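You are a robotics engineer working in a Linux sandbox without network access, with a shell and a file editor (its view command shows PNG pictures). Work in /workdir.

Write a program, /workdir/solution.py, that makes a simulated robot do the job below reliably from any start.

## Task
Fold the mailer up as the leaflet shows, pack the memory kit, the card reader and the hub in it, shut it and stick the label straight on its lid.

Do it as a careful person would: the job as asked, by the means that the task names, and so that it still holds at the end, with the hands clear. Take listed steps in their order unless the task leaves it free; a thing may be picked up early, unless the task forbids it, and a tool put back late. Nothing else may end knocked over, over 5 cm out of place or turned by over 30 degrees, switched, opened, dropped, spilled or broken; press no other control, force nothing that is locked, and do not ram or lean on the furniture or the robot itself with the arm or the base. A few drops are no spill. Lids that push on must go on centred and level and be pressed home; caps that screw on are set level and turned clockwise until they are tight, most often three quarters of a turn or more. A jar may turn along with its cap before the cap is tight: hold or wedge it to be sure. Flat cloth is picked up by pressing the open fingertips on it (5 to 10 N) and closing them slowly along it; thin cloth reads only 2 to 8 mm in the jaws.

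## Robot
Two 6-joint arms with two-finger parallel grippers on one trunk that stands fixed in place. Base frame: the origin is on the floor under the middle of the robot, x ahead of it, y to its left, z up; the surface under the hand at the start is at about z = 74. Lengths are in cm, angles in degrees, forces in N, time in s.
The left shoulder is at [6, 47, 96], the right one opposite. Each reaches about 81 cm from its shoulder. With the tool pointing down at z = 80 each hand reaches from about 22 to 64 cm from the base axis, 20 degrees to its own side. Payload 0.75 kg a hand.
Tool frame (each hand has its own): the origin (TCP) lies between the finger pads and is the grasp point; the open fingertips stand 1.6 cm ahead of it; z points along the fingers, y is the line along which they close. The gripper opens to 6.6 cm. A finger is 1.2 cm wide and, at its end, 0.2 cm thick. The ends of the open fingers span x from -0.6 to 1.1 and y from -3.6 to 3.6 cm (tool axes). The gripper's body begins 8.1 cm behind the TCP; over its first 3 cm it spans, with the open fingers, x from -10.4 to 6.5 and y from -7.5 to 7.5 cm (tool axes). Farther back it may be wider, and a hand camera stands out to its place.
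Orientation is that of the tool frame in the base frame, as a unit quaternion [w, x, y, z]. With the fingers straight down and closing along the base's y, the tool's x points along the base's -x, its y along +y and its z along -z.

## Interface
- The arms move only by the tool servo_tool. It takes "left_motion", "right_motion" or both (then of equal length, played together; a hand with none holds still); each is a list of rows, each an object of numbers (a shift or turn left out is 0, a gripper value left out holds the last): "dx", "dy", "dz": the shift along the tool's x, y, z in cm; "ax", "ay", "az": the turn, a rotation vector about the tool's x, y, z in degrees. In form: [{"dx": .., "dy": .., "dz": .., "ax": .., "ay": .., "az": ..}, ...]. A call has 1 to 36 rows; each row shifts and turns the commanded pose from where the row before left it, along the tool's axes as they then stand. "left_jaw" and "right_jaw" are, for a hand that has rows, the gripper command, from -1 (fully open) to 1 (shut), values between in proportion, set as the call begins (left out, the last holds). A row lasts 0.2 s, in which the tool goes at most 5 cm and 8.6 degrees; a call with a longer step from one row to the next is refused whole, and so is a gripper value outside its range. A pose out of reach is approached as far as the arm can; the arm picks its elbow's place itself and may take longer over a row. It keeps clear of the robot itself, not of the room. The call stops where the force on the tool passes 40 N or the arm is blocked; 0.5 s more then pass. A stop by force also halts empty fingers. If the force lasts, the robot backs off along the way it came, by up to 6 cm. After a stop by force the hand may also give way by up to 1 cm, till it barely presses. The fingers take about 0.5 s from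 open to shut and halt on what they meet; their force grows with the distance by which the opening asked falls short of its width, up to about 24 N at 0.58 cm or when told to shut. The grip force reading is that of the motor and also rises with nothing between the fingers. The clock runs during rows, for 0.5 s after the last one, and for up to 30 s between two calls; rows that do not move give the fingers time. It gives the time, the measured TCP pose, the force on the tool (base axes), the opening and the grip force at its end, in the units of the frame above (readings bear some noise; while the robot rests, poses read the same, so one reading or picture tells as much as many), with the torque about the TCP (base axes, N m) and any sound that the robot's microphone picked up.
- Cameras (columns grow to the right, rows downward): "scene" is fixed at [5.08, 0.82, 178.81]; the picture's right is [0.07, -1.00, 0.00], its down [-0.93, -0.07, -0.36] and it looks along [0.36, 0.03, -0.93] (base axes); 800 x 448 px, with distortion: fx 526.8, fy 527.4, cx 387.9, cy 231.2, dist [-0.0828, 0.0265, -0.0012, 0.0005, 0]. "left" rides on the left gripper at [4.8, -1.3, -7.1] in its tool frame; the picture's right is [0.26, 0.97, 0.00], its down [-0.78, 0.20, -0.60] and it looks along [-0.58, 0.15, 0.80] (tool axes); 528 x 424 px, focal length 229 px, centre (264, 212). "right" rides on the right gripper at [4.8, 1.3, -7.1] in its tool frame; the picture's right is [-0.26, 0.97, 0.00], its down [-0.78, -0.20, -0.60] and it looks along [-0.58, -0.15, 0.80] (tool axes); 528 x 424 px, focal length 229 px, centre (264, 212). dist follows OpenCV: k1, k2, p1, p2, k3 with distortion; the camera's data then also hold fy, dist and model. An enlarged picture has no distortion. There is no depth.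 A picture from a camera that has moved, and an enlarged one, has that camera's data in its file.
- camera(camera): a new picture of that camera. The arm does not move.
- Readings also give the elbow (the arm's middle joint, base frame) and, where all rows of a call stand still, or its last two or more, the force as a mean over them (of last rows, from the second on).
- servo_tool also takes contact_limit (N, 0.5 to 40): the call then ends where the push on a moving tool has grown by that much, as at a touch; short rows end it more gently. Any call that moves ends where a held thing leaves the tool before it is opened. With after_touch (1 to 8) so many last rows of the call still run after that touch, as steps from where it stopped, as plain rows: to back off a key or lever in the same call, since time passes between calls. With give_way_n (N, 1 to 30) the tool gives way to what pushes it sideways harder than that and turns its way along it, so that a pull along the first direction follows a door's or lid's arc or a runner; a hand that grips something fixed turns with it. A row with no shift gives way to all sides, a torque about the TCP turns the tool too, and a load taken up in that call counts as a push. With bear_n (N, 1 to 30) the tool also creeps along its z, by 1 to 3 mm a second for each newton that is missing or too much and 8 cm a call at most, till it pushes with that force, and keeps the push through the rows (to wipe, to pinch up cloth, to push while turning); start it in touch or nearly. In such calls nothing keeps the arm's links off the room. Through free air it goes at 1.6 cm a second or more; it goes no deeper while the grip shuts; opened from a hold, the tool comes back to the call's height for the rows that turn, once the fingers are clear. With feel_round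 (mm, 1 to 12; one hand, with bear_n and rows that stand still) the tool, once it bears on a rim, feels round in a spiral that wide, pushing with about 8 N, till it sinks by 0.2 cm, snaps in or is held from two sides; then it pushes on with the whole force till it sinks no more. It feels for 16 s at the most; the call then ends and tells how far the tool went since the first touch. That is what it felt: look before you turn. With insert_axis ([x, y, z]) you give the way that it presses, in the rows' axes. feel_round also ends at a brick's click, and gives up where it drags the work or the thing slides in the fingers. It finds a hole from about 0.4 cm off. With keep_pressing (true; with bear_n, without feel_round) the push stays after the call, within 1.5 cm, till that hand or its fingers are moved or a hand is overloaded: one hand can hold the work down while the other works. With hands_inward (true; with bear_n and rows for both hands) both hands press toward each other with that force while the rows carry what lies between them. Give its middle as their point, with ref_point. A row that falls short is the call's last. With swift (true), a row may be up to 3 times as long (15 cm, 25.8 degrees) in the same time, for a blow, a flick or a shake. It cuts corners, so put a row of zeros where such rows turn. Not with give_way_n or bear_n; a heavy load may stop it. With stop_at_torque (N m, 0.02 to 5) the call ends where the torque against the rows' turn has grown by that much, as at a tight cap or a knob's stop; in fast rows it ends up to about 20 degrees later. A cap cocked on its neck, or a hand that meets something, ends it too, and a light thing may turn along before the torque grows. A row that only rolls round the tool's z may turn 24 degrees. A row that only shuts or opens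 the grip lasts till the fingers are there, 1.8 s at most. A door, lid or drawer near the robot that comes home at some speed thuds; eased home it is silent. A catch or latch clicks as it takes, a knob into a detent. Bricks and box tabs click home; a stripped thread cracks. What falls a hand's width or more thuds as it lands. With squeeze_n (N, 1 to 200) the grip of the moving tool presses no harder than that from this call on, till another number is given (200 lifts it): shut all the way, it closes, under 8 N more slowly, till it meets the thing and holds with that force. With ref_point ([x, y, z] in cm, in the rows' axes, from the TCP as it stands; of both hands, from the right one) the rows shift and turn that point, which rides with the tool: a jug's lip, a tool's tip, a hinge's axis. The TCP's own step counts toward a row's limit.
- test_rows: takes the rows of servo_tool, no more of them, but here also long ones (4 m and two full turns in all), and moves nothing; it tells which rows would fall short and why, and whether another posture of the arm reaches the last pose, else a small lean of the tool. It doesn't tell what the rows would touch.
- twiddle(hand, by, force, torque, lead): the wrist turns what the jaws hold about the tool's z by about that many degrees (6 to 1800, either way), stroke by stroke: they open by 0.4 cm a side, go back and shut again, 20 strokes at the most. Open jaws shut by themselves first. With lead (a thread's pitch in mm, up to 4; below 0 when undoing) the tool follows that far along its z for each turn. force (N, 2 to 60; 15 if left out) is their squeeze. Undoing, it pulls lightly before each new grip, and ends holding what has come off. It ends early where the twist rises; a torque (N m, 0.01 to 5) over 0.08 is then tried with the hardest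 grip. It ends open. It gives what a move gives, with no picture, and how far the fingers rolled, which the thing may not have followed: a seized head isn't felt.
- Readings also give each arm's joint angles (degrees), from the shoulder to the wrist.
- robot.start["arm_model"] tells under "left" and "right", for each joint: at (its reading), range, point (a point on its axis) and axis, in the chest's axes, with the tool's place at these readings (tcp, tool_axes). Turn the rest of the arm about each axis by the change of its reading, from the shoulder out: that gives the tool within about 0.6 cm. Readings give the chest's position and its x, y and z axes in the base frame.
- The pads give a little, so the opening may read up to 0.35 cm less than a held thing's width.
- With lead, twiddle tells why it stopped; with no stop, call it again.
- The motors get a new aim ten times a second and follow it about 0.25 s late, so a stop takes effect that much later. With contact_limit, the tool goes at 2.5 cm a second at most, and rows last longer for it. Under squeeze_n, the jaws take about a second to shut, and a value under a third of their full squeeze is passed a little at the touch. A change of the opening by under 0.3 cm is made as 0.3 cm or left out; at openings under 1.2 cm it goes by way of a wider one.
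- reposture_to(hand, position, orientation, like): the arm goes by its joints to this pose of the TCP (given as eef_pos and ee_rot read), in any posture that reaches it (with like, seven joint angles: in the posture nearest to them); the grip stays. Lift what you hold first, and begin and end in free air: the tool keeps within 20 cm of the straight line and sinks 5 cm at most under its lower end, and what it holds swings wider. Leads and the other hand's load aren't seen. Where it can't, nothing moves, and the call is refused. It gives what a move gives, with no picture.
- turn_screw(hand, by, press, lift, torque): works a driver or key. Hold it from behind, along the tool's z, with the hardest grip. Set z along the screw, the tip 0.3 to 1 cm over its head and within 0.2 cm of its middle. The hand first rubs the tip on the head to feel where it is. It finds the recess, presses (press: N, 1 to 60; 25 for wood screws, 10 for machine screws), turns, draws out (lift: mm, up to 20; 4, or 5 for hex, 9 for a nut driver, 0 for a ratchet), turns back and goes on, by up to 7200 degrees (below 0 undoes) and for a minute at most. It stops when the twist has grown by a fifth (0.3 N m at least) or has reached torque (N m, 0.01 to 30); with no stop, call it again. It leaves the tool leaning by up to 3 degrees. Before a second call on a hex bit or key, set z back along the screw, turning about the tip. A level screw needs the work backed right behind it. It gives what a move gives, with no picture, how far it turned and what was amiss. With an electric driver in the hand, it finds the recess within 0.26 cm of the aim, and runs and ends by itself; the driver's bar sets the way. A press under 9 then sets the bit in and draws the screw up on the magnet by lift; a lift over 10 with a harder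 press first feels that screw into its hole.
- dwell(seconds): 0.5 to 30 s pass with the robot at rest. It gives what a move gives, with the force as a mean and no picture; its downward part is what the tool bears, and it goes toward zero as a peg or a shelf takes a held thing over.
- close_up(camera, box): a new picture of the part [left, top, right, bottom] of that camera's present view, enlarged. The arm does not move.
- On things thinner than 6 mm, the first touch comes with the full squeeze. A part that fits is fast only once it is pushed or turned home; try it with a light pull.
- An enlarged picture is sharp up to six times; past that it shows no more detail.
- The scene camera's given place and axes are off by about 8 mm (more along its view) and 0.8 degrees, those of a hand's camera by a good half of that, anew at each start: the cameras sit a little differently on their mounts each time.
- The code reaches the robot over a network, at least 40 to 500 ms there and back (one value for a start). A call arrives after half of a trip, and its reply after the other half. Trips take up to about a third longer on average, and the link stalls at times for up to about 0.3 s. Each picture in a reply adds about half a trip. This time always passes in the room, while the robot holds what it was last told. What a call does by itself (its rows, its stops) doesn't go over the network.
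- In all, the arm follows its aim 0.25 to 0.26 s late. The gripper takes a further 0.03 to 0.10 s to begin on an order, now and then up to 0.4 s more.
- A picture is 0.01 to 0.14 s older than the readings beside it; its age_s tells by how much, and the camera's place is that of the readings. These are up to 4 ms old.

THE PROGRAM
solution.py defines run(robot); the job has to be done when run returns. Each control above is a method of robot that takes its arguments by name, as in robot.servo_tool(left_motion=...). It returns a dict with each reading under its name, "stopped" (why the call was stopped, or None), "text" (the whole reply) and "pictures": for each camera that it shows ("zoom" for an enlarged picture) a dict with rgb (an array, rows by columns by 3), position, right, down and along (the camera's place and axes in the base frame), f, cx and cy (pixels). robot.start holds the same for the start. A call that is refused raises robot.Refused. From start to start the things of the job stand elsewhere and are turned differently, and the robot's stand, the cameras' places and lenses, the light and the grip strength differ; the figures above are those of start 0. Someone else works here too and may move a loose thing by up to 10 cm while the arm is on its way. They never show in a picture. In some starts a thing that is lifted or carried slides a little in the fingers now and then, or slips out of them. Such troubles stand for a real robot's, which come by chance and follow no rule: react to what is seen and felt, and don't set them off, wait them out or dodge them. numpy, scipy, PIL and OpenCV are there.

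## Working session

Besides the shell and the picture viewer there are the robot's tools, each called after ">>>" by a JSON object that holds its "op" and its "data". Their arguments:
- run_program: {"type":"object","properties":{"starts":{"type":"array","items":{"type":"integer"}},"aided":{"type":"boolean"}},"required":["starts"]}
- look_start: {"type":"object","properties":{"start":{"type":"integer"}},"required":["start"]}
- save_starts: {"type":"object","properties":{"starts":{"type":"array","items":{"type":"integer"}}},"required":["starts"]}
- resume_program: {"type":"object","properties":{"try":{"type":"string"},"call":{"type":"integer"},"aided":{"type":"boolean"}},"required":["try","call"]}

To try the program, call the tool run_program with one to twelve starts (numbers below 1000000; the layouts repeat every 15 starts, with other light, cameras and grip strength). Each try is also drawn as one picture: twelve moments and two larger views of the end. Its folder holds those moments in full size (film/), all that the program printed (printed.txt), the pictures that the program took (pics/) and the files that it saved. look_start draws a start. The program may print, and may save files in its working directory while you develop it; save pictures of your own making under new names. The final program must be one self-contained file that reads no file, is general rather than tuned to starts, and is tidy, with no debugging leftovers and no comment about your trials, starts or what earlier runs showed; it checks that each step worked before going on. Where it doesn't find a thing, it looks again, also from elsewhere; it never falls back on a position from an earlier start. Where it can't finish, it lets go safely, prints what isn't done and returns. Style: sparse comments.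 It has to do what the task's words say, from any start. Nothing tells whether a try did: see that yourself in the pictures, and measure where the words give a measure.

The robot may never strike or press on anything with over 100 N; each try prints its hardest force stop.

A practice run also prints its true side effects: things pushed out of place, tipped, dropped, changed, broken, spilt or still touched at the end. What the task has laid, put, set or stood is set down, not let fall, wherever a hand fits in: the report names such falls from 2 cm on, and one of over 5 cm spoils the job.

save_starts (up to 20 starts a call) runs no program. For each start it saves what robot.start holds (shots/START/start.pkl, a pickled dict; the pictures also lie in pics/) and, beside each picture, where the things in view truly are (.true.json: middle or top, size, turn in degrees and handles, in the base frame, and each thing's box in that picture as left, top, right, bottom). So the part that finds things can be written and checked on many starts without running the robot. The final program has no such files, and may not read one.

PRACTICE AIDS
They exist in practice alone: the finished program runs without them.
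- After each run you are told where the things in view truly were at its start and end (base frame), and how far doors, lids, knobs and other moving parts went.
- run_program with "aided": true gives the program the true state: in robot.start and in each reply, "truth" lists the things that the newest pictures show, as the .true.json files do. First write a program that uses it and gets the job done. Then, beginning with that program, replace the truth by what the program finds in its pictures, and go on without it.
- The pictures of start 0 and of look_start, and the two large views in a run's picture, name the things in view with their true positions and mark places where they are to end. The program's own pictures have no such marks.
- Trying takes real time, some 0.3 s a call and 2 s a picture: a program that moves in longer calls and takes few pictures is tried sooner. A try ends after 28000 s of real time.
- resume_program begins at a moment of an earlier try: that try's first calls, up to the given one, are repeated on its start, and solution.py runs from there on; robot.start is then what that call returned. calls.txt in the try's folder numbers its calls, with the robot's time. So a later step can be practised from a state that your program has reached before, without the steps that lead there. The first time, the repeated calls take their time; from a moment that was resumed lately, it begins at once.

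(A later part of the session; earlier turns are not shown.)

```bash
cd /workdir/dev; cat vis.py
```

```text
TABLE=74.
def ramp(x,a,b): return np.clip((x-a)/(b-a),0,1)
class View:
    """A white-balanced picture with its camera; fix is a turn and a shift that correct the camera's place."""
    def __init__(s,pic,gain=1,sd=(.8,.8)):
        s.pic=pic; s.pos0=s.pivot=np.array(pic['position'],float); s.fix=np.zeros(6); s.sd=np.repeat(sd,3); s.cache={}
        u,_,vt=np.linalg.svd(np.array([pic['right'],pic['down'],pic['along']],float).T); s.R0=u@vt
        raw=cv2.GaussianBlur(pic['rgb'].astype(np.float32),(0,0),.8); im=(raw+8)*np.float32(gain)
        clipped=ramp(raw[...,0],244,251)*ramp(im[...,1]-im[...,2],14,26); im[...,0]=np.maximum(im[...,0],1.1*im[...,1]*clipped)
        s.red=np.log(im[...,0]/im[...,1]); s.blue=np.log(im[...,2]/im[...,1]); s.im=im-8; s.shape=im.shape[:2]; s.hidden=np.zeros(s.shape,np.uint8)
        s.lit=ramp(s.im.max(2),28,42); s.mat=ramp(s.red,-.03,-.08)*ramp(s.red,-.6,-.45)*ramp(s.blue,.12,.05)*s.lit
        greens=s.im[...,1][(s.red<-.09)&(s.im[...,1]>90)]; s.level=np.percentile(greens,75) if len(greens)>3000 else 160
    def maps(s,colours):
        if colours not in s.cache: s.cache[colours]=[m.astype(np.float32) for m in colours(s)]
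        return s.cache[colours]
    def place(s,fix=None):
        fix=s.fix if fix is None else fix; S=cv2.Rodrigues(np.radians(fix[:3]))[0]
        return s.pivot+S@(s.pos0-s.pivot)+fix[3:],S@s.R0
    def local(s,P,fix=None):
        p,R=s.place(fix); return (P-p)@R
    def pixel(s,Q):
        c=s.pic; z=np.maximum(Q[...,2],.5); x,y=Q[...,0]/z,Q[...,1]/z
        if 'dist' in c:
            k1,k2,p1,p2,k3=c['dist']; r=np.minimum(x*x+y*y,1.5); k=1+r*(k1+r*(k2+r*k3))
            x,y=x*k+2*p1*x*y+p2*(r+2*x*x),y*k+p1*(r+2*y*y)+2*p2*x*y
        return np.stack([c['cx']-.5+c['f']*x,c['cy']-.5+c.get('fy',c['f'])*y],-1)
    def project(s,P,fix=None): return s.pixel(s.local(P,fix))
    def sample(s,im,px):
        px=np.asarray(px,np.float32); q=px.reshape(len(px),-1,2)
        return cv2.remap(im,q[...,0],q[...,1],cv2.INTER_LINEAR).reshape(px.shape[:-1]+im.shape[2:])
    def fill(s,mask,P,value=1):
        Q=s.local(P); near=Q[:,2]<1
        if near.all(): return
        if near.any():
            a,b=Q[near][:,None],Q[~near][None]
            Q=np.vstack([Q[~near],(a+(b-a)*((1-a[...,2])/(b[...,2]-a[...,2]))[...,None]).reshape(-1,3)])
        cv2.fillConvexPoly(mask,cv2.convexHull(np.int32(np.round(s.pixel(Q)*8))),value,shift=3)
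def white_balance(pic):
    """The gains that give the mat its usual green in this camera."""
    v=View(pic); Q=v.local(np.array([(x,y,TABLE) for x in range(22,60) for y in range(-45,56)])); px=v.pixel(Q[Q[:,2]>5])
    green,red,blue=(v.sample(im,px) for im in(v.im[...,1],v.red,v.blue)); lit=(green>80)&(green<248)
    mat=lit&(np.abs(red-np.percentile(red[lit],20))<.04)
    return np.exp([-.145-np.median(red[mat]),0,-.08-np.median(blue[mat])])
def card_colours(v):
    """How much each pixel looks like the thing, how much like its background, and a signal that falls across its edge."""
    card=ramp(v.red,-.02,.03)*ramp(v.red,.55,.45)*ramp(v.blue,-.04,-.09)*ramp(v.blue,-.75,-.6)*v.lit
    return card,v.mat,v.im[...,0]-v.im[...,1]
def hues(v):
    """The colours that tell the three items apart, and those that they share: orange print and glare."""
    bright=v.im[...,1]/v.level; tint=v.blue+.7*v.red
    red=ramp(v.red,.08,.15)*ramp(tint,0,.07); blue=ramp(v.blue,.08,.15)*ramp(tint,0,.05)*(1-red)
    cyan=ramp(v.red,-.13,-.2)*ramp(v.blue,-.02,.03)*(1-blue)*ramp(bright,.6,.8)
    gold=ramp(v.blue-.5*np.minimum(bright-1,0),-.3,-.38)*ramp(bright,.45,.55)
    return red*v.lit,blue*v.lit,np.maximum(gold*ramp(v.blue+4.5*v.red,.05,-.05),cyan),np.maximum(gold,ramp(bright,1.1,1.2)*ramp(v.blue,-.18,-.12))
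def item_colours(v):
    vivid=np.max(v.maps(hues),0); brown=ramp(v.red,.15,.25)*ramp(v.blue,-.1,-.2)
    return vivid,(1-vivid)*np.maximum(ramp(v.im[...,1],45,60),brown),vivid*100
def label_colours(v):
    white=ramp(v.im.min(2)/v.level,.95,1.08)*ramp(np.hypot(v.red,v.blue),.13,.08)
    return white,(1-white)*ramp(v.im[...,1],45,60),v.im.min(2)
def tray_colours(v): return 1-v.mat,v.mat,v.im[...,0]-v.im[...,1]
class Shape:
    """Flat parts of one thickness, to be matched with their outline in pictures."""
    def __init__(s,parts,thick,colours):
        s.parts=[np.array(p,float) for p in parts]; s.thick=thick; s.colours=colours; edges=[]
        for i,A in enumerate(s.parts):
            for a,b in zip(A,np.roll(A,-1,0)):
                L=np.linalg.norm(b-a); k=max(1,int(L/.45)); t=(b-a)/L; o=np.array([t[1],-t[0]]); o*=np.sign(o@(a-A.mean(0)))
                edges+=[(i,*(a+(b-a)*(j+.5)/k),*t,*o) for j in range(k)]
        s.edges=np.array(edges)
    def frames(s,st): return (Rz(st['yaw'])@Rv([st.get('roll',0),st.get('pitch',0),0]))[None],np.array([[st['x'],st['y'],st['z']]])
    def mask(s,view,st):
        mask=np.zeros(view.shape,np.uint8)
        for A,R,t in zip(s.parts,*s.frames(st)): view.fill(mask,np.array([(u,v,w) for u,v in A for w in(0,s.thick)])@R.T+t)
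        return mask
    def outline(s,view,st):
        R,t=s.frames(st); E=s.edges; i=E[:,0].astype(int); z=np.zeros((len(i),1))
        def world(p): return np.einsum('nij,nj->ni',R[i],p)+t[i]
        p=np.hstack([E[:,1:3],z+s.thick/2]); Q=view.local(world(p)); px=view.pixel(Q)
        d=view.project(world(p+.1*np.hstack([E[:,3:5],z])))-px
        n=np.c_[d[:,1],-d[:,0]]/(np.linalg.norm(d,axis=1)[:,None]+1e-9)
        n*=np.sign(((view.project(world(p+.1*np.hstack([E[:,5:7],z])))-px)*n).sum(1)+1e-9)[:,None]
        p[:,2]+=s.thick/2*np.sign(((view.project(world(p+[0,0,.1]))-px)*n).sum(1)); px=view.project(world(p))
        mask=s.mask(view,st).astype(np.float32); h,w=mask.shape
        ok=(Q[:,2]>2)&(px>3).all(1)&(px<[w-4,h-4]).all(1)&(view.sample(mask,px[:,None]+n[:,None]*np.array([2,3.5])[:,None]).max(1)<.3)
        return i[ok],p[ok],px[ok],n[ok],Q[ok,2]/view.pic['f']
    def find_edges(s,view,px,n,reach):
        k=np.arange(-reach-4,reach+5.); line=px[:,None]+n[:,None]*k[:,None]; j=np.arange(4,len(k)-4); r=np.arange(len(px))
        inside,outside,signal=(view.sample(im,line) for im in view.maps(s.colours))
        score=np.minimum((inside[:,j-2]+inside[:,j-3])/2,(outside[:,j+2]+outside[:,j+3])/2)
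        best=((score>.6)*((signal[:,j-1]-signal[:,j+1])+30)/(1+(k[j]/reach)**2*2)).argmax(1)
        w=best[:,None]+4+np.arange(-2,3); g=np.maximum(signal[r[:,None],w-1]-signal[r[:,None],w+1],0)**2+1e-6
        return (g*k[w]).sum(1)/g.sum(1),score[r,best]>.6
    def fit(s,views,st,sd,reaches=(16,10,6,4,3)):
        """Fits the entries of st named in sd, and the views' fixes, to the outline."""
        keys=list(sd); st={**dict.fromkeys(keys,0.),**st}; m=len(keys)
        x0=np.r_[[st[k] for k in keys],np.concatenate([v.fix for v in views])]; x=x0.copy()
        prior=np.r_[[sd[k] for k in keys],np.concatenate([v.sd for v in views])]
        def state(x): return {**st,**dict(zip(keys,map(float,x)))}
        def residual(x):
            R,t=s.frames(state(x))
            return np.concatenate([((v.project(np.einsum('nij,nj->ni',R[i],p)+t[i],x[m+6*k:m+6*k+6])-px)*n).sum(1)/noise for k,(v,(i,p,px,n,noise)) in enumerate(zip(views,found))])
        for reach in reaches:
            found=[]; total=0
            for v in views:
                i,p,px,n,size=s.outline(v,state(x)); total+=len(i)
                d,ok=s.find_edges(v,px,n,reach) if len(i) else (np.zeros(0),np.zeros(0,bool))
                found.append((i[ok],p[ok],(px+n*d[:,None])[ok],n[ok],np.hypot(.5,.04/size[ok])))
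            r=residual(x); J=np.array([(residual(x+e)-r)/.01 for e in np.eye(len(x))*.01]).T; dx=np.zeros(len(x))
            for _ in range(6):
                w=1/(1+((r+J@dx)/(reach/2.5))**2)/(reach/3)**2/4
                H=J.T@(J*w[:,None])+np.diag(prior**-2.); dx=-np.linalg.solve(H,J.T@(w*r)+(x-x0)/prior**2)
            x+=dx
            for k,v in enumerate(views): v.fix=x[m+6*k:m+6*k+6].copy()
        r=residual(x); hits=int((np.abs(r)<2).sum())
        return state(x),dict(hits=hits,share=hits/max(total,1),rms=np.sqrt(np.mean(np.minimum(r*r,9))) if len(r) else 9,sd=dict(zip(keys,np.sqrt(np.diag(np.linalg.inv(H))))),found=found)
    def search(s,views,st,span,turn,step=1.):
        """The best place on a grid about st: the thing's colour inside the outline, the background's outside."""
        c=np.array([st['x'],st['y'],TABLE]); R,t=s.frames(st); probes=[]
        for v in views:
            i,p,px,n,_=s.outline(v,st); k=slice(None,None,max(1,len(i)//90)); inside,outside,_=v.maps(s.colours)
            if not len(i): continue
            P=(np.einsum('nij,nj->ni',R[i],p)+t[i])[k]; d=n[k]@v.place()[1][:,:2].T*.7*step
            probes.append((v,inside-outside,np.vstack([P-d,P+d])-c,np.repeat([1.,-1],len(P))))
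        if not probes: return st
        g=np.arange(-span,span+.01,step); shifts=np.array([(x,y,0) for x in g for y in g]); best=(-1e9,0,0)
        for a in np.arange(-turn,turn+.01,3*step):
            score=sum(v.sample(im,v.project((P@Rz(a).T+c)[None]+shifts[:,None]))@sign for v,im,P,sign in probes)
            best=max(best,(score.max(),a,score.argmax()))
        return {**st,'x':st['x']+shifts[best[2],0],'y':st['y']+shifts[best[2],1],'yaw':st['yaw']+best[1]}
class Slab(Shape):
    def __init__(s,size,colours,hue=None):
        s.half=np.array(size[:2])/2; s.hue=hue; super().__init__([s.half*[(-1,-1),(1,-1),(1,1),(-1,1)]],size[2],colours)
    def evidence(s,v):
        """For each pixel: how like this very slab it is, how like the mat, and whether it can be judged at all."""
        inside,outside,_=v.maps(s.colours)
        own=inside if s.hue is None else .3*inside+1.7*v.maps(hues)[s.hue]-sum(v.maps(hues)[:3])
        return np.dstack([own,v.mat,inside+outside]).astype(np.float32)
    def locate(s,views,z,xs,ys,on_mat=False,cell=.4):
        """Where in the given ranges of x and y the slab lies flat with its foot at z, and how well it shows."""
        x,y=np.meshgrid(np.arange(xs[0]-16,xs[1]+16,cell),np.arange(ys[0]-16,ys[1]+16,cell),indexing='ij'); total=0; best=(-9,0,0)
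        for v in views:
            Q=v.local(np.stack([x,y,x*0+z+s.thick*.8],-1)); total=total+v.sample(s.evidence(v),np.where(Q[...,2:]>2,v.pixel(Q),-9))
        own,mat=(total[...,k]/np.maximum(total[...,2],1) for k in(0,1))
        mat=cv2.morphologyEx(np.uint8(mat>.7),cv2.MORPH_OPEN,np.ones((9,9)))
        if mat.any(): cv2.fillConvexPoly(mat,cv2.convexHull(cv2.findNonZero(mat)),1)
        grid=np.stack(np.meshgrid(*[np.arange(-10,10.01,cell)]*2,indexing='ij'),-1); allowed=(x>xs[0])&(x<xs[1])&(y>ys[0])&(y<ys[1])&(mat>=on_mat)
        for yaw in range(-180,0,4):
            d=(np.abs(grid@Rz(yaw)[:2,:2])-s.half).max(2); kernels=[np.float32(k/k.sum()) for k in((d<0)&(d>-1.2),(d>.2)&(d<1.6))]
            score=np.where(allowed,cv2.filter2D(own,-1,kernels[0])-cv2.filter2D(np.maximum(own,0),-1,kernels[1]),-9)
            best=max(best,(score.max(),yaw,score.argmax()))
        return dict(x=x.flat[best[2]],y=y.flat[best[2]],z=z,yaw=best[1]),best[0]
class Mailer(Shape):
    def __init__(s):
        super().__init__([p[3] for p in PANELS.values()],.3,card_colours); u,v=np.abs(s.edges[:,1]),s.edges[:,2]
        s.corners=[np.array([(u,v,w) for u,v in A for w in(0,.3)]) for A in s.parts]
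        s.edges=s.edges[~((u>22.6)&(np.abs(np.abs(v)-2.8)<1.2)|(v<-11.7)&(u<1.3))]
    def frames(s,st):
        G=Rz(st['yaw']); c=np.array([st['x'],st['y'],TABLE]); T=panel_frames(st)
        return np.array([G@T[n][0] for n in PANELS]),np.array([G@T[n][1]+c for n in PANELS])
class Sketch:
    """A coarse copy of a view, to score how well a folded mailer explains its colours and shades."""
    def __init__(s,view,k=4):
        def small(im): return cv2.resize(im.astype(np.float32),None,fx=1/k,fy=1/k,interpolation=cv2.INTER_AREA)
        card,mat,_=view.maps(card_colours); green=np.maximum(view.im[...,1],20); s.view=view; s.k=k
        s.card=small(card); s.ground=small(np.maximum(mat,(1-card)*(1-view.hidden)*ramp(green/view.level,.6,.8))); s.shade=small(card*np.log(green/view.level))/(s.card+1e-3)
        y,x=(np.indices(s.card.shape,np.float32)+.5)*k; s.x=(x-view.pic['cx'])/view.pic['f']; s.y=(y-view.pic['cy'])/view.pic['f']
        s.layers={}; s.eye=view.place()
    def layer(s,i,R,t):
        key=i,R.tobytes(),t.tobytes()
        if key not in s.layers:
            R,t=s.eye[1].T@R,(t-s.eye[0])@s.eye[1]; Q=MAILER.corners[i]@R.T+t; px=(s.view.pixel(Q)+.5)/s.k-.5
            mask=np.zeros(s.card.shape,np.uint8); cv2.fillConvexPoly(mask,cv2.convexHull(np.int32(px*16)),1,shift=4)
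            at=np.flatnonzero(mask); n=R[:,2]/(R[:,2]@t+.15+1e-6)
            s.layers[key]=at,np.clip(n[0]*s.x.flat[at]+n[1]*s.y.flat[at]+n[2],1/Q[:,2].max(),1/max(Q[:,2].min(),1))
        return s.layers[key]
    def misfit(s,frames):
        """The pixels on the wrong side of the outline, the spread of shades within each panel, and steep panels that look too bright."""
        near=np.zeros(s.card.size,np.float32); part=np.zeros(s.card.size,np.intp)
        for i,(R,t) in enumerate(zip(*frames)):
            at,z=s.layer(i,R,t); front=z>near[at]; at=at[front]; near[at]=z[front]; part[at]=i+1
        at=np.flatnonzero(part); part=part[at]; card,shade=s.card.flat[at],s.shade.flat[at]
        mean=np.bincount(part,card*shade)/(np.bincount(part,card)+1e-3)
        R,t=frames; up=R[:,2,2]*np.sign(((s.eye[0]-t)*R[:,:,2]).sum(1)); glare=shade-np.interp(up,[.1,.4,.7],[-.32,-.15,.4])[part-1]
        return s.card.sum()-card.sum()+s.ground.flat[at].sum()+card@np.minimum(np.abs(shade-mean[part])*1.5+np.maximum(glare,0)*4,.9)
MAILER=Mailer(); LABEL=Slab((6,8,0),label_colours); TRAY=Slab((17,24,.8),tray_colours)
ITEMS={'memory kit':Slab((14,4.6,1.6),item_colours,0),'card reader':Slab((11,5,1.6),item_colours,1),'hub':Slab((12,4,1.6),item_colours,2)}
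FINGER=np.array([[1.59,1.56,-2],[.81,.04,1.68],[-.17,0,1.6],[-1.42,.33,-2]])
def finger_outline(width):
    out=[]
    for side in(1,-1):
        for a,b,n,t0,t1 in zip(FINGER,FINGER[1:],(16,5,16),(0,.15,0),(1,.9,1)):
            out+=[[*((a+(b-a)*t+[0,width/2,0])*[1,side,1]),*((b-a)*[1,side,1]),side] for t in t0+(t1-t0)*(np.arange(n)+.5)/n]
    return np.array(out)
MOUNT_SD=np.repeat([.4,.5],3)
def fit_mount(view,grey,eye,width):
    """How the hand camera sits on the gripper, from the open fingers' dark outline; returns the fix and its residual function."""
    S=finger_outline(width); x=np.zeros(6); r=np.arange(len(S)); grey=np.float32(grey/np.percentile(grey,70))
    proj=lambda x,P:view.pixel((P-eye[0]-x[3:])@Rv(x[:3])@eye[1])
    for reach in(44,36,30,20,12,8,5,3):
        px=proj(x,S[:,:3]); t=proj(x,S[:,:3]+.01*S[:,3:6])-px; n=np.c_[-t[:,1],t[:,0]]*S[:,6:]; n/=np.linalg.norm(n,axis=1)[:,None]
        k=np.arange(-reach-4,reach+5.); g=view.sample(grey,px[:,None]+n[:,None]*k[:,None]); j=np.arange(4,len(k)-4)
        step=(g[:,j+2]-g[:,j-2])*(g[:,j-3]<.58)*(g[:,j+3]>.62); best=(step/(1+(k[j]/reach)**2)).argmax(1)
        w=best[:,None]+4+np.arange(-2,3); e=np.maximum(g[r[:,None],w+1]-g[r[:,None],w-1],0)**2+1e-9
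        ok=step[r,best]>.18; px=px+n*((e*k[w]).sum(1)/e.sum(1))[:,None]
        res=lambda x,ok=ok,px=px,n=n:((proj(x,S[ok,:3])-px[ok])*n[ok]).sum(1)/.7
        x=least_squares(lambda x:np.r_[res(x),x/MOUNT_SD],x,loss='soft_l1',f_scale=reach/3,max_nfev=8).x
    return x,res
```

```bash
cd /workdir/dev; cat fold.py
```

```text
OPEN=6.6
def outward(h,lean=0,tv=0,roll=0): return ori(90-SIDE[h]*(90+roll),SIDE[h]*lean,tv)
def across(h,lean=0,tv=0): return ori(-90,SIDE[h]*lean,tv)
def letter(h): return h[0].upper()
def proud(R,normal,length):
    """How far the last stretch of the shut fingers stands out from their tip along a normal."""
    x,y,z=normal@R; return max(abs(x)*(.6+.3*t)+abs(y)*(.2+.4*t)-z*t for t in(0,length))
def viewpoint(h,kind='side'):
    u,v,z,R={'side':(17,-2,15,outward(h,20)),'front':(11,-6,14,across(h,12)),'end':(19,-6,12,across(h,8)),'rear':(16,12,13,outward(h,20)),'aft':(18,4,14,outward(h,20))}[kind]
    return np.array([SIDE[h]*u,v,z],float),R
LABEL_SPOT=np.array([1,0,6.65]); LABEL_GRIP=np.array([1.6,-3.1,0]); LABEL_TOOL=Rz(-10)@across('right',70)
class Folder(Bot):
    """The folding moves; h is the hand that works and o the one that holds the mailer down."""
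    prised=False; pressed=False; overfolds=0
    def park(s):
        for h in list(s.held): s.release(h)
        s.tip(left=0,right=0); s.mv(free=True,jaw=dict(left=OPEN,right=OPEN),**{h:viewpoint(h) for h in HANDS})
    def take_views(s,kinds):
        free=[h for h in HANDS if h not in s.held]; views=[]; s.tip(**dict.fromkeys(free,0))
        for kind in kinds:
            s.mv(free=True,jaw=dict.fromkeys(free,OPEN),**{h:viewpoint(h,kind) for h in free}); views+=[s.hand_view(h) for h in free]
        return views
    def pinch(s,h):
        s.grip(**{h:0}); return s.arm[h].width>.05
    def hold(s,h,p,R,width,force):
        if s.held.get(h)!=p:
            for k in list(s.held): s.release(k)
            s.tip(**{h:0}); s.mv(free=True,jaw={h:width},**{h:[((SIDE[h]*9,-1,14),R),(np.add(p,[0,0,8]),R)]}); s.land(**{h:(p,R)}); s.held[h]=p
        s.press(**{h:(0,0,-force)})
    def unhold(s,h):
        s.held.pop(h,None); s.press(**{h:(0,0,0)}); p,R=s.at(h); s.mv(free=True,**{h:(p+[0,0,3],R)})
    def release(s,h):
        s.unhold(h); p,R=s.at(h); s.mv(free=True,**{h:[((p[0]+SIDE[h]*2,min(p[1],0),11),R),viewpoint(h)]})
    def bear_down(s,h,arc,angle,goal):
        force=14; seen=[]
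        for _ in range(24):
            a=angle(*s.at(h,True)); seen.append(a)
            if a>goal or len(seen)>6 and a<seen[-4]+.5: break
            force=np.clip(force+np.clip(30-np.linalg.norm(s.r[h+'_force']),-3,3),10,28); p,R,F=arc(min(a+5,goal+2))
            if s.mv(rows=4,force={h:np.array(F)*force/np.linalg.norm(F)},**{h:(p,R)}): force-=8
        return a
    def front_wall(s,h,o,push=12):
        sd=SIDE[h]; a0=max(s.st['front'],0); first=a0<3 or a0<12 and not s.prised; s.prised=first; gap=min(6.4*cs(a0)[1],2); u=sd*4.5
        s.hold(o,(-sd*1,5.8,.3),outward(o,38),OPEN,17); H=s.at(o); s.tip(**{h:sd*3.3})
        def arc(a):
            c,n=cs(a); F=np.interp(a,[0,25,60],[push,push*.85,0])*np.interp(a0,[2,8],[1,.6]); N=np.interp(a,[a0,a0+8],[0,4.5])
            edge=on_panel(dict(front=min(a,90)),'front',u,np.interp(a,[25,60],[-11.4,-11.6]),0)-[0,0,np.interp(a,[50,90],[gap+.05,1.2])]
            face=on_panel(dict(front=a),'front',u,np.interp(a,[90,130],[-10.6,-11]),0)
            return edge if a<=90 else face,outward(h,np.interp(a,[30,90],[0,22]),np.interp(a,[0,30],[-7,-2])),(0,F*c+N*n*np.interp(a,[132,145],[1,.6]),-F*n+N*c)
        def holder(a): return (*H,(0,-np.interp(a,[30,60,130],[arc(a0)[2][1]*.7,3,1]),-17))
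        p,R,F=arc(a0); s.mv(free=True,jaw={h:OPEN},**{h:((sd*8,-11,10),outward(h,10))})
        s.feel(h,p+[0,-1.6,0],R); s.mv(step=.3,**{h:(p+[0,-.6,0],R)}); s.mv(step=.3,force={h:F,o:holder(0)[2]},**{h:(p,R),o:(None,None)})
        s.path(steps(a0,30 if first else 135,3),**{h:arc,o:holder})
        if not first:
            reached=s.bear_down(h,arc,lambda p,R:np.degrees(np.arctan2(p[2]-.3,-5.41-p[1])),150)
            s.overfolds+=1; s.path(steps(reached,105,6),**{h:lambda a:(*arc(a)[:2],(0,0,0))})
        p,R=s.at(h); s.mv(free=True,force={h:(0,0,0),o:(0,0,-17)},**{h:[(p+[0,-1.5,2],R),(p+[sd*2,-1.5,5],outward(h,20))],o:(None,None)})
        s.observe('side',**dict(front=6) if first else dict(front=85,earFL=-8,earFR=-8))
    def back_wall(s,h,o):
        s.hold(o,(SIDE[h]*2,-2,.4),outward(o,25,-8),0,16)
        if s.st['lid']+s.st['back']<8:
            s.prise_lid(h,o); s.observe('rear',lid=20,back=2)
        elif s.raise_lid(h,o):
            s.haul_back(h,o); s.park(); s.observe('front','side',back=84,lid=-33,earBL=-38,earBR=-38)
        else: s.observe('rear',lid=45,back=4)
    def lid_tool(s,h,a,lean=0,tv=0): return Rz(-SIDE[h]*np.degrees(np.arctan(.35*max(cs(a)[0],0))))@outward(h,lean,tv)
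    def prise_lid(s,h,o,push=10):
        sd=SIDE[h]; s.tip(**{h:-sd*3.3}); s.mv(free=True,jaw={h:OPEN},**{h:((sd*12,18,11),s.lid_tool(h,0,10))})
        def arc(a):
            c,n=cs(a); N=np.interp(a,[0,14],[0,2.5]); back=min(a/2,14)
            return on_panel(dict(back=back,lid=a-back),'lid',sd*10.2,20.6)-[0,0,.2],s.lid_tool(h,a,0,np.interp(a,[0,30],[8,2])),(-sd*.33*push,-push*c-N*n,-push*n+N*c)
        p,R,F=arc(0); s.feel(h,p+[sd*.5,1.5,0],R); s.mv(step=.3,**{h:(p+[sd*.2,.6,0],R)})
        s.mv(step=.3,force={h:F,o:(sd*2,push*.65,-17)},**{h:(p,R),o:(None,None)}); s.path(steps(0,48,3),**{h:arc})
        s.mv(free=True,step=1.5,force={h:(0,0,0),o:(0,0,-16)},**{h:(s.at(h)[0]+[sd*1,3.5,.5],None),o:(None,None)})
        s.mv(free=True,**{h:(s.at(h)[0]+[sd*4,-1,4],outward(h,20))})
    def raise_lid(s,h,o):
        sd=SIDE[h]; s.tip(**{h:-sd*3.3}); a0=s.st['lid']+s.st['back']; gap=min(9*cs(a0)[1],1.8)
        def arc(a):
            c,n=cs(a); back=s.st['back']+np.interp(a,[a0,a0+20],[0,8]); N=np.interp(a,[a0,a0+15],[0,3]); F=np.interp(a,[0,50],[4,0])
            p=on_panel(dict(back=back,lid=a-back),'lid',sd*np.interp(a,[60,90],[10.4,8.3]),20.8,0)-[0,0,np.interp(a,[45,65,90],[gap,2,4.3])]
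            return p,s.lid_tool(h,a,np.interp(a,[25,85],[0,25]),np.interp(a,[0,30],[8,0])),(-sd*.33*(F+N*n),-F*c-N*n,-F*n+N*c)
        p,R,F=arc(a0); s.mv(free=True,jaw={h:OPEN},**{h:(p+[sd*3,1.3,8],s.lid_tool(h,a0,15))})
        s.land(**{h:(p+[sd*.4,1.3,0],R)}); s.mv(step=.4,force={h:F,o:(0,2,-16)},**{h:(p,R),o:(None,None)})
        s.path(steps(a0,90,3),**{h:arc}); p,R=s.at(h); s.tip(**{h:0})
        for w in(5,3.5,2,0): s.mv(jaw={h:w},**{h:(p+[0,-w/2-.15,0],R)})
        if s.pinch(h): return True
        s.grip(**{h:3}); s.mv(free=True,force={h:(0,0,0)},**{h:(p+[sd*9,0,6],R)})
    def haul_back(s,h,o):
        sd=SIDE[h]
        def at(a,lid): return on_panel(dict(back=a,lid=lid-a),'lid',sd*8.3,16.6),outward(h,25,90-lid)
        def arc(a):
            c,n=cs(a); k=np.interp(a,[120,132],[0,1])
            return *at(a,np.interp(a,[10,55,105,120,135,150],[90,90,64,62,85,105])),(1-k)*np.interp(a,[8,20],[0,5])*np.array([0,-n,c])+k*np.array([0,0,-10])
        s.path(steps(s.st['back']+8,122,4),**{h:arc})
        s.held.pop(o); s.press(**{o:(0,0,0)}); p,R=s.at(o); s.mv(free=True,**{o:[(p+[-sd*1,0,2],R),(p+[-sd*18,0,8],R)]})
        s.path(steps(122,140,3),**{h:arc})
        s.bear_down(h,arc,lambda p,R:180-np.degrees(np.arcsin(np.clip((p[2]-.15-4.73*np.hypot(R[0,1],R[1,1]))/6.46,0,1))),160)
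        s.mv(step=1,force={h:(0,0,-12)},**{h:[at(166,lid) for lid in(100,90,80)]})
        s.path(steps(166,95,5),**{h:lambda a:(*at(a,np.interp(a,[95,130,166],[58,62,80])),(0,0,np.interp(a,[130,166],[0,-12])))})
        s.grip(**{h:4}); p,R=s.at(h); s.mv(free=True,**{h:(p+R@[5,0,-8],R)})
    def fold_ear(s,h,o,wall,top=168):
        sd=SIDE[h]; name='ear'+letter(wall)+letter(h); vs=1 if wall=='back' else -1; e0=s.st[name]; s.hold(o,(-sd*1.9,-1,.3),across(o),OPEN,20); s.tip(**{h:0})
        def arc(e,off=0,load=1):
            R,t=panel_frames({**s.st,name:e})[name]
            return R@[sd*12.7,vs*np.interp(e,[10,55],[7.9 if wall=='back' else 6.4,7.9]),-.2-off]+t,Rz(-sd*vs*np.interp(e,[60,172],[0,24]))@outward(h,45),R[:,2]*load*np.interp(e,[e0,e0+20],[0,2.5])
        p,R,_=arc(e0,1.6)
        s.mv(free=True,jaw={h:0},**{h:[((sd*18,p[1]*.5,11),R),(p+[sd*5.5,0,5.5],R),(p+[sd*2,0,2],R),(p,R)]})
        s.mv(step=.5,**{h:arc(e0)[:2]}); H=s.at(o); s.path(steps(e0,top,5),**{h:arc,o:lambda e:(*H,arc(e)[2]*[-1,-1,0]+[0,0,-20])}); s.press(**{o:(0,0,-20)})
        s.path(steps(top,80,8),**{h:lambda e:arc(e,.3,0)}); s.mv(free=True,**{h:(s.at(h)[0]+[sd*5,0,6],None)})
        s.observe('aft' if wall=='front' else 'side','end',**{name:88,wall:s.st[wall]-6})
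    def square_walls(s,h,o):
        """Takes the back and the front ear by the top and swings their walls upright again."""
        sd=SIDE[h]; R=across(h,14,-10); s.hold(o,(-sd*3,-1.3,.3),across(o,0,-9),4,20); s.tip(**{h:0})
        for wall,vs in(('back',1),('front',-1)):
            ear='ear'+letter(wall)+letter(h); a0=min(s.st[wall],84); p=on_panel(s.st,ear,sd*12.4,vs*9.5)
            def arc(a): return on_panel({wall:a,ear:90},ear,sd*12.4,vs*9.5),R,ramp(a,a0,a0+6)*np.array([0,-vs*2.5,-9])
            s.mv(free=True,jaw={h:3.3},**{h:(p+[sd*2,0,7],R)}); s.land(**{h:(p,R)}); s.mv(rows=3,jaw={h:1.4},**{h:arc(a0)[:2]})
            s.grip(**{h:0}); s.path(steps(a0,97,2.5),**{h:arc}); s.mv(force={h:(0,0,0)},**{h:arc(92)[:2]})
            s.grip(**{h:2.6}); s.mv(free=True,**{h:(s.at(h)[0]+[sd*1.3,0,5],R)})
        s.observe('aft',front=84,back=87)
    def tuck_ears(s,h):
        sd=SIDE[h]; R=outward(h,45); s.tip(**{h:0}); s.mv(free=True,jaw={h:4},**{h:[((sd*15,0,9),R),((sd*12,0,2.7),R)]})
        s.mv(step=.6,force={h:(-sd*3,0,0)},**{h:((sd*7.2,0,2.7),R)}); s.mv(step=.6,force={h:(0,0,0)},**{h:((sd*11,0,2.7),R)})
        s.mv(free=True,**{h:((sd*15,0,9),R)})
    def side_wall(s,h,o):
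        n=letter(h)
        if s.st['outer'+n]>22: return s.roll_side(h,o)
        s.hold(o,(SIDE[o]*3,-1,.3),across(o,5,-10),2.5,17)
        if s.st['inner'+n]>6:
            s.raise_side(h,o); s.observe('end',**{'outer'+n:34,'top'+n:-3,'inner'+n:s.st['inner'+n]+4})
        else:
            if h=='right': s.tuck_ears(h)
            s.prise_side(h,o); s.observe('end',**{'inner'+n:13})
    def prise_side(s,h,o,push=8):
        sd=SIDE[h]; n='inner'+letter(h); s.tip(**{h:-sd*3.3}); s.mv(free=True,jaw={h:OPEN},**{h:((sd*22,0,10),across(h))})
        def arc(a):
            c,k=cs(a); N=np.interp(a,[0,12],[0,3.3]); F=np.interp(a,[0,35,60],[push,push,push*.6])
            return on_panel({n:a},n,sd*22.3,0)-[0,0,np.interp(a,[0,60],[.2,.4])],across(h,np.interp(a,[0,14],[7,0])),(-sd*(F*c+N*k),0,-F*k+N*c)
        p,R,F=arc(0); s.feel(h,p+[sd*1.4,0,0],R); s.mv(step=.3,**{h:(p+[sd*.4,0,0],R)}); s.mv(step=.3,force={h:F,o:(sd*5,0,-17)},**{h:(p,R),o:(None,None)})
        a=45; s.path(steps(0,a,3),**{h:arc})
        while a<64 and s.at(h,True)[0][2]<4.3: s.path(steps(a,a+3,1.5),**{h:arc}); a+=3
        s.mv(free=True,step=1.5,force={h:(0,0,0),o:(0,0,-17)},**{h:(s.at(h)[0]+[sd*3,0,1.5],across(h,10)),o:(None,None)})
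    def raise_side(s,h,o):
        sd=SIDE[h]; n=letter(h); s.tip(**{h:-sd*3.3}); c0=s.st['inner'+n]; c1=10+c0/.56; gap=min(6.2*cs(c0)[1]-.1,1.8)
        def arc(a):
            g={'outer'+n:max(a,0),'top'+n:np.interp(a,[-10,14,40],[0,10,6]),'inner'+n:np.interp(a,[-10,14,40],[c0,c1,c1-5])}; t=sum(g.values())
            edge=on_panel(g,'inner'+n,sd*22.7,0,0)-[0,0,gap]; face=on_panel(g,'inner'+n,sd*(22.7-gap),0,0)
            return edge if t<90 else face,across(h,np.interp(t,[60,100],[8,15])),np.interp(a,[-10,10,30,70],[0,1,.7,.5])*np.array([-sd*4,0,1.5])
        p,R,_=arc(-10); s.mv(free=True,jaw={h:OPEN},**{h:(p+[sd*1.3,0,8],R)}); s.land(**{h:(p+[sd*1.3,0,0],R)}); s.mv(step=.5,**{h:(p,R)})
        s.path(steps(-10,70,2.5),**{h:arc})
        s.path(steps(70,35,6),**{h:lambda a:(arc(a)[0]+[sd*(70-a)/12,0,0],arc(a)[1],(0,0,0))}); s.mv(free=True,**{h:(s.at(h)[0]+[sd*2,0,5],None)})
    def raise_tent(s,h,a0,width):
        """Pushes up a side wall whose inner wall is already bent over, and closes the fingers to either side of its ridge."""
        sd=SIDE[h]; n='outer'+letter(h); s.tip(**{h:-sd*3.3})
        def arc(a): return on_panel({n:a},n,sd*14.7,0,0),across(h,np.interp(a,[60,90],[45,35]),np.interp(a,[60,90],[0,-6])),(-sd*2*ramp(a,a0,a0+15),0,0)
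        p,R,_=arc(a0-15); s.mv(free=True,jaw={h:OPEN},**{h:[(p+[sd*4,0,7],R),(p+[sd*2,0,2],R)]}); s.mv(step=.7,**{h:(p,R)}); s.path(steps(a0-15,90,4),**{h:arc})
        for w in steps(OPEN,width,1.2): s.tip(**{h:-sd*w/2}); s.mv(jaw={h:w},**{h:arc(90)[:2]})
    def roll_side(s,h,o):
        """Rolls the inner wall over the ears, pinches it to the outer wall and presses the ridge till both tabs click."""
        sd=SIDE[h]; n=letter(h); a0=s.st['outer'+n]; tented=s.st['top'+n]+s.st['inner'+n]>60
        c0=min(s.st['inner'+n],30); c1=min(10+c0/.56,48); t0=min(a0,55)+c0; t1=96+c0+(c1-c0)*.35; t2=104+c1; t3=178+c1
        def shape(t):
            a=np.interp(t,[t0,t1],[t0-c0,91]); b=np.interp(t,[t0,t1,t2,t3],[0,5,13,87]); lean=np.interp(t,[185,225,250,270],[35,15,3,5])
            d=np.interp(t,[95,118],[1.7,1.1]) if t<180 else np.interp(t,[252,270],[np.interp(t,[200,235],[1.1,1.25])/cs(min(t,252)-180)[0],4.7])
            F,c=panel_frames({'outer'+n:a,'top'+n:b,'inner'+n:t-a-b})['inner'+n]; p=F@[sd*(16.5+d),0,0]+c; edge=F@[sd*22.7,0,0]+c
            if t<80: p[2]=max(p[2],edge[2]-3.3); p[0]=edge[0]-sd*(edge[2]-p[2])*.2
            N=np.interp(t,[t0,t1,t2,t2+15],[0,3,24/(d+.5),21/(d+.5)]); T=np.interp(t,[t1,t2,200,230],[0,.25,.25,.5])*N
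            return p,across(h,lean,np.interp(t,[150,205],[0,-10])),F@[sd*T,0,N]*[np.interp(t,[180,195],[1,0]),1,1],(9.48-sd*p[0])/cs(lean)[0]
        if s.st['outer'+letter(o)]<80: s.hold(o,(-sd*4.3,-.6,.3),across(o,18,-11),0,20)
        else:
            if o in s.held: s.release(o)
            s.seat(o,15,8.3)
        s.clicks=0; T=[181,200,220,235,244,252,261,270]
        if tented: s.raise_tent(h,a0,shape(T[0])[3])
        else:
            p,R,_,_=shape(t0); off=np.array([sd*2,0,3*max(-cs(t0)[0],0)]); s.tip(**{h:sd*1.8}); T.insert(0,t2+12)
            s.mv(free=True,jaw={h:3.6},**{h:[(p+off+[sd*.5,0,6],R),(p+off,R)]}); s.mv(step=.5,**{h:(p,R)}); s.path(steps(t0,T[0],3),**{h:shape})
        for start,end in zip(T,T[1:]):
            w=shape(end)[3]; s.tip(**{h:sd*w/2}); s.path(steps(start,end,3),jaw={h:w},**{h:shape})
        s.grip(**{h:0}); s.tip(**{h:0}); p=s.at(h)[0]; pinched=s.arm[h].width<2.3
        for lift,lean,push in((.4,0,10),(.4,0,14),(0,-12,14),(0,-22,16)) if pinched else ():
            s.mv(force={h:(0,0,-5*(not lift))},**{h:(p+[0,0,lift],across(h,12,-10))})
            s.mv(force={h:(0,0,-push)},turn=4,**{h:(p+[0,0,-.4],across(h,lean,-10))})
            if s.clicks>1: break
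        s.mv(force={h:(0,0,0)},**{h:(s.at(h,True)[0],None)}); s.grip(**{h:3.6}); s.mv(free=True,**{h:(s.at(h)[0]+[0,1.2,7],None)})
        if pinched and s.clicks<2: s.seat(h,20,8.3); s.unhold(h)
        s.tabs[h]+=s.clicks; s.unhold(o); s.mv(free=True,**{o:(s.at(o)[0]+[0,0,6],None)}); s.park()
        s.observe('front','side',front=88,back=86,**{'outer'+n:90,'top'+n:88,'inner'+n:92,'earF'+n:90,'earB'+n:90})
        if s.st['outer'+n]<75: s.tabs[h]=0
    def seat(s,h,force=18,u=8.4,v=0,width=5,skew=0):
        """Presses two fingertips on the ridge of a side wall."""
        sd=SIDE[h]; R=Rz(-sd*skew)@outward(h,55); s.tip(**{h:0}); p=np.array([sd*u,v,7.05])
        s.mv(free=True,jaw={h:width},**{h:(p+[0,0,4],R)}); s.land(**{h:(p,R)}); s.press(**{h:(0,0,-force)})
    def fold_wing(s,h,o):
        sd=SIDE[h]; n='wing'+letter(h); L0=s.st['lid']; w0=np.clip(s.st[n],0,90); s.tip(**{h:0})
        def arc(w,off=0,load=1):
            W=[14,50,90,130,175]; k=ramp(w,w0-10,w0+14); tool=Rz(-sd*np.interp(w,W,[0,0,5,15,20]))@outward(h,np.interp(w,W,[55,48,42,38,32]))
            R,t=panel_frames({**s.st,n:max(w,w0),'lid':L0+k*np.interp(w,W,[24,22,10,-11,-28] if w0<20 else [20,16,5,-13,-23])})[n]
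            return R@[sd*np.interp(w,W,[12.6,12.5,12.3,12.3,12.6]),17.2,-proud(tool,R[:,2],1.4)-off]+t,tool,R[:,2]*load*k*3.5
        p,R,_=arc(w0-10,1.5); s.mv(free=True,jaw={h:0},**{h:[((sd*20,0,14),R),(p+[sd*7,0,1],R),(p,R)]})
        s.hold(o,(sd*2.5,-.5,.3),outward(o,18,-6),1.5,20); s.mv(step=.5,**{h:arc(w0-10)[:2]}); s.path(steps(w0-10,115,4),**{h:arc})
        top=115 if np.linalg.norm(s.lag(h))>1.5 else 175; s.path(steps(114,top,4),**{h:arc})
        s.path(steps(top,80,8),**{h:lambda w:arc(w,.5,0)}); s.mv(free=True,**{h:(s.at(h)[0]+[sd*7,-2,2],None)})
        s.unhold(o); s.mv(free=True,**{o:(s.at(o)[0]+[0,-2,7],None)}); s.park(); s.observe('front','side',lid=-38,**{n:94})
    def fold_flap(s,h,o):
        sd=SIDE[h]; L0=s.st['lid']+s.st['back']-90
        def at(L,tilt): return on_panel(dict(back=90,lid=L),'flap',-sd*1,22.6,.35),outward(h,np.interp(tilt,[20,50],[12,5]),-tilt)
        def arc(k,load=1): return *at(L0+k*(-62-L0),20+k*39),np.array([0,3,-3*k])*load
        s.seat(o,19); p,R=at(L0,20); s.tip(**{h:sd*3.3})
        s.mv(free=True,jaw={h:OPEN},**{h:[((sd*12,0,20),R),(p-R[:,2]*7+[0,-.5,0],R)]}); s.mv(step=1,**{h:(p+[0,-.5,0],R)})
        for w in(5.2,3.8,2.4,1.2,0): s.tip(**{h:sd*w/2}); s.mv(jaw={h:w},force={h:(0,3,0)},**{h:(p,R)})
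        s.grip(**{h:0}); s.path(steps(0,1,.06),**{h:arc}); s.path(steps(1,.25,.1),**{h:lambda k:arc(k,0)})
        s.grip(**{h:3.3}); p,R=s.at(h); s.mv(free=True,**{h:(p-R[:,2]*9,R)}); s.unhold(o); s.park(); s.observe('side',lid=-39,flap=67)
    def shut(s,h,o):
        L0=s.st['lid']+s.st['back']-90; s.pressed=s.st['lid']>55
        if s.pressed: s.press_lid(h,min(L0,80))
        elif L0>14: s.tuck_lid(h,o,min(L0,44))
        else: s.bring_lid(h,o,L0)
    def step_aside(s,o):
        s.press(**{o:(0,0,0)}); s.mv(free=True,**{o:(s.at(o)[0]+[SIDE[o]*6,0,1],None)})
    def bring_lid(s,h,o,L0):
        """Pushes the lid over from behind, so far that it stays leaning over the box; the holder leaves before the wing reaches it."""
        sd=SIDE[h]; s.seat(o,17,8.5,-3.6,1.6,8); s.tip(**{h:0}); H=s.at(o)
        def arc(L,load=1):
            c,n=cs(max(L,22)); d=np.interp(L,[32,60],[2.6,3.1]); p=on_panel(dict(back=90,lid=L),'lid',-sd*1.5,22.25,0)+[0,d*n+.2*c,-d*c]
            return p,outward(h,18),load*ramp(L,L0,L0+30)*np.array([0,np.interp(L,[15,32],[-2,0]),np.interp(L,[15,32],[-1,-3])])
        p,R,_=arc(L0-8); s.mv(free=True,jaw={h:0},**{h:[((sd*12,0,22),R),(p+[sd*3,.5,9],R)]}); s.mv(step=1.5,**{h:[(p+[0,.5,5],R),(p,R)]})
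        s.path(steps(L0-8,32,3),**{h:arc,o:lambda L:(*H,(sd*1,-.7*arc(L)[2][1],-17))}); top=32
        while top<77 and np.linalg.norm(s.lag(h))<1.5:
            if top==32: s.step_aside(o)
            s.path(steps(top,top+15,2.5),**{h:arc}); top+=15
        s.path(steps(top,10,6),**{h:lambda L:arc(L,0)}); s.press(**{o:(0,0,0)})
        s.mv(free=True,**{k:(s.at(k)[0]+[SIDE[k]*2,1,7],None) for k in HANDS}); s.mv(free=True,**{h:(s.at(h)[0]+[sd*12,-2,0],None)}); s.park(); s.observe('side','end',lid=32)
    def tuck_lid(s,h,o,L0):
        """One finger leads the lid down while the other bends the flap in; the holder leaves before the lid reaches it."""
        sd=SIDE[h]; s.seat(o,19,8.75,-2,4.2,8); f0=np.clip(s.st['flap'],60,72)+4; s.tip(**{h:-sd*3.3}); bias=np.zeros(3); H=s.at(o)
        def arc(t):
            L=np.interp(t,[0,44,50,70,110],[0,44,44,49,89]); f=np.interp(t,[50,70,79,110],[f0,112,110,90]); g=dict(back=90,lid=L,flap=f)
            c,n=cs(f); d=np.sqrt(6.6**2-(5*n)**2)-5*c; d=d if t<=79 else np.interp(t,[79,90,110],[d,5.9,4.6])
            A=on_panel(g,'lid',0,22.35-d,0); front=max(on_panel(g,'flap',0,27.1,0)[2],7.5)
            tilt=np.degrees(np.arcsin(np.clip((front-A[2])/6.6,-1,1))); tilt=np.interp(t,[79,110],[tilt,3])
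            return A+bias,outward(h,10,tilt),(0,np.interp(t,[50,70,110],[0,2,0]),np.interp(t,[L0,50,79,110],[0,-2,-3,-8]))
        p,R,_=arc(L0); holder={o:lambda t:(*H,(sd*1,-.7*arc(t)[2][1],-19))}
        s.mv(free=True,jaw={h:OPEN},**{h:[((sd*12,0,21),R),(p-R[:,2]*7+[0,.6,0],R)]}); s.mv(step=1,**{h:(p+[0,.6,.6],R)}); s.mv(step=.4,**{h:(p,R)})
        T=[L0,50,57,64,70,76,82,110]
        for t0,t1 in zip(T,T[1:]):
            if t0==82: s.step_aside(o); holder={}
            if s.path(steps(t0,t1,1.5),**{h:arc},**holder) or np.linalg.norm(s.lag(h)+bias)>1.8: break
            bias[:]=np.clip(bias-.6*(s.lag(h)+bias),-1,1)
        s.press(left=(0,0,0),right=(0,0,0)); s.mv(free=True,**{k:(s.at(k)[0]+[SIDE[k]*2,0,9],None) for k in HANDS}); s.park(); s.observe('front','side',lid=80,flap=94)
    def press_lid(s,h,L0):
        def arc(L): return on_panel(dict(back=90,lid=L),'lid',0,20.3,0),outward(h,10),(0,0,-12*ramp(L,L0-5,90))
        p,R,_=arc(L0-10); s.tip(**{h:0}); s.mv(free=True,jaw={h:0},**{h:[((SIDE[h]*12,-3,18),R),(p+[0,0,4],R)]}); s.mv(step=1,**{h:(p,R)})
        s.path(steps(L0-10,91,2),**{h:arc}); s.press(**{h:arc(91)[2]}); s.release(h); s.park(); s.observe('front','side',lid=91,flap=88)
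    def item_path(s,h,o):
        """The way in over the side wall, ahead of the lid's wing."""
        s.mv(step=1.5,**{h:[(p,outward(h)) for p in((SIDE[h]*18,-4,9),(0,-3.3,9),(0,.2,9))]})
    def lay_label(s,h,o,p=LABEL_SPOT+LABEL_GRIP,R=LABEL_TOOL):
        """Rolls the label down from its free end, pins it with the other hand, draws the fingers out and rubs it on."""
        s.tip(left=0,right=0); Q=outward(o,25); c=LABEL_SPOT
        s.mv(step=.5,**{h:(p+[-.4,0,2.6],R)}); s.mv(step=.2,**{h:[(p+[-.3,0,1.6],R),(p+[0,0,.6],R)]})
        s.mv(free=True,jaw={o:3},**{o:(c+[-2,1.5,5],Q)}); s.land(**{o:(c+[-2,1.5,0],Q)}); s.press(**{o:(0,0,-8)})
        s.carrying=False; p=p+[0,0,1.1]; s.mv(rows=5,jaw={h:1.3},**{h:(p,R)}); s.mv(step=.4,**{h:(p-R[:,2]*6,R)})
        s.mv(free=True,**{h:[(p+[8,0,5],R),((18,-2,16),across(h,30))]})
        for u,w in((0,2),(0,6.4),(2.2,6.4),(2.2,2),(-2.2,6.4),(-2.2,2)):
            s.mv(step=1,force={o:(0,0,0)},**{o:(s.at(o)[0]+[0,0,1.5],None)}); s.mv(rows=3,jaw={o:w},**{o:(c+[u,0,1.5],Q)})
            s.mv(step=.4,force={o:(0,0,-8)},**{o:(c+[u,0,0],Q)}); s.press(**{o:(0,0,-8)})
        s.unhold(o); s.park()
```

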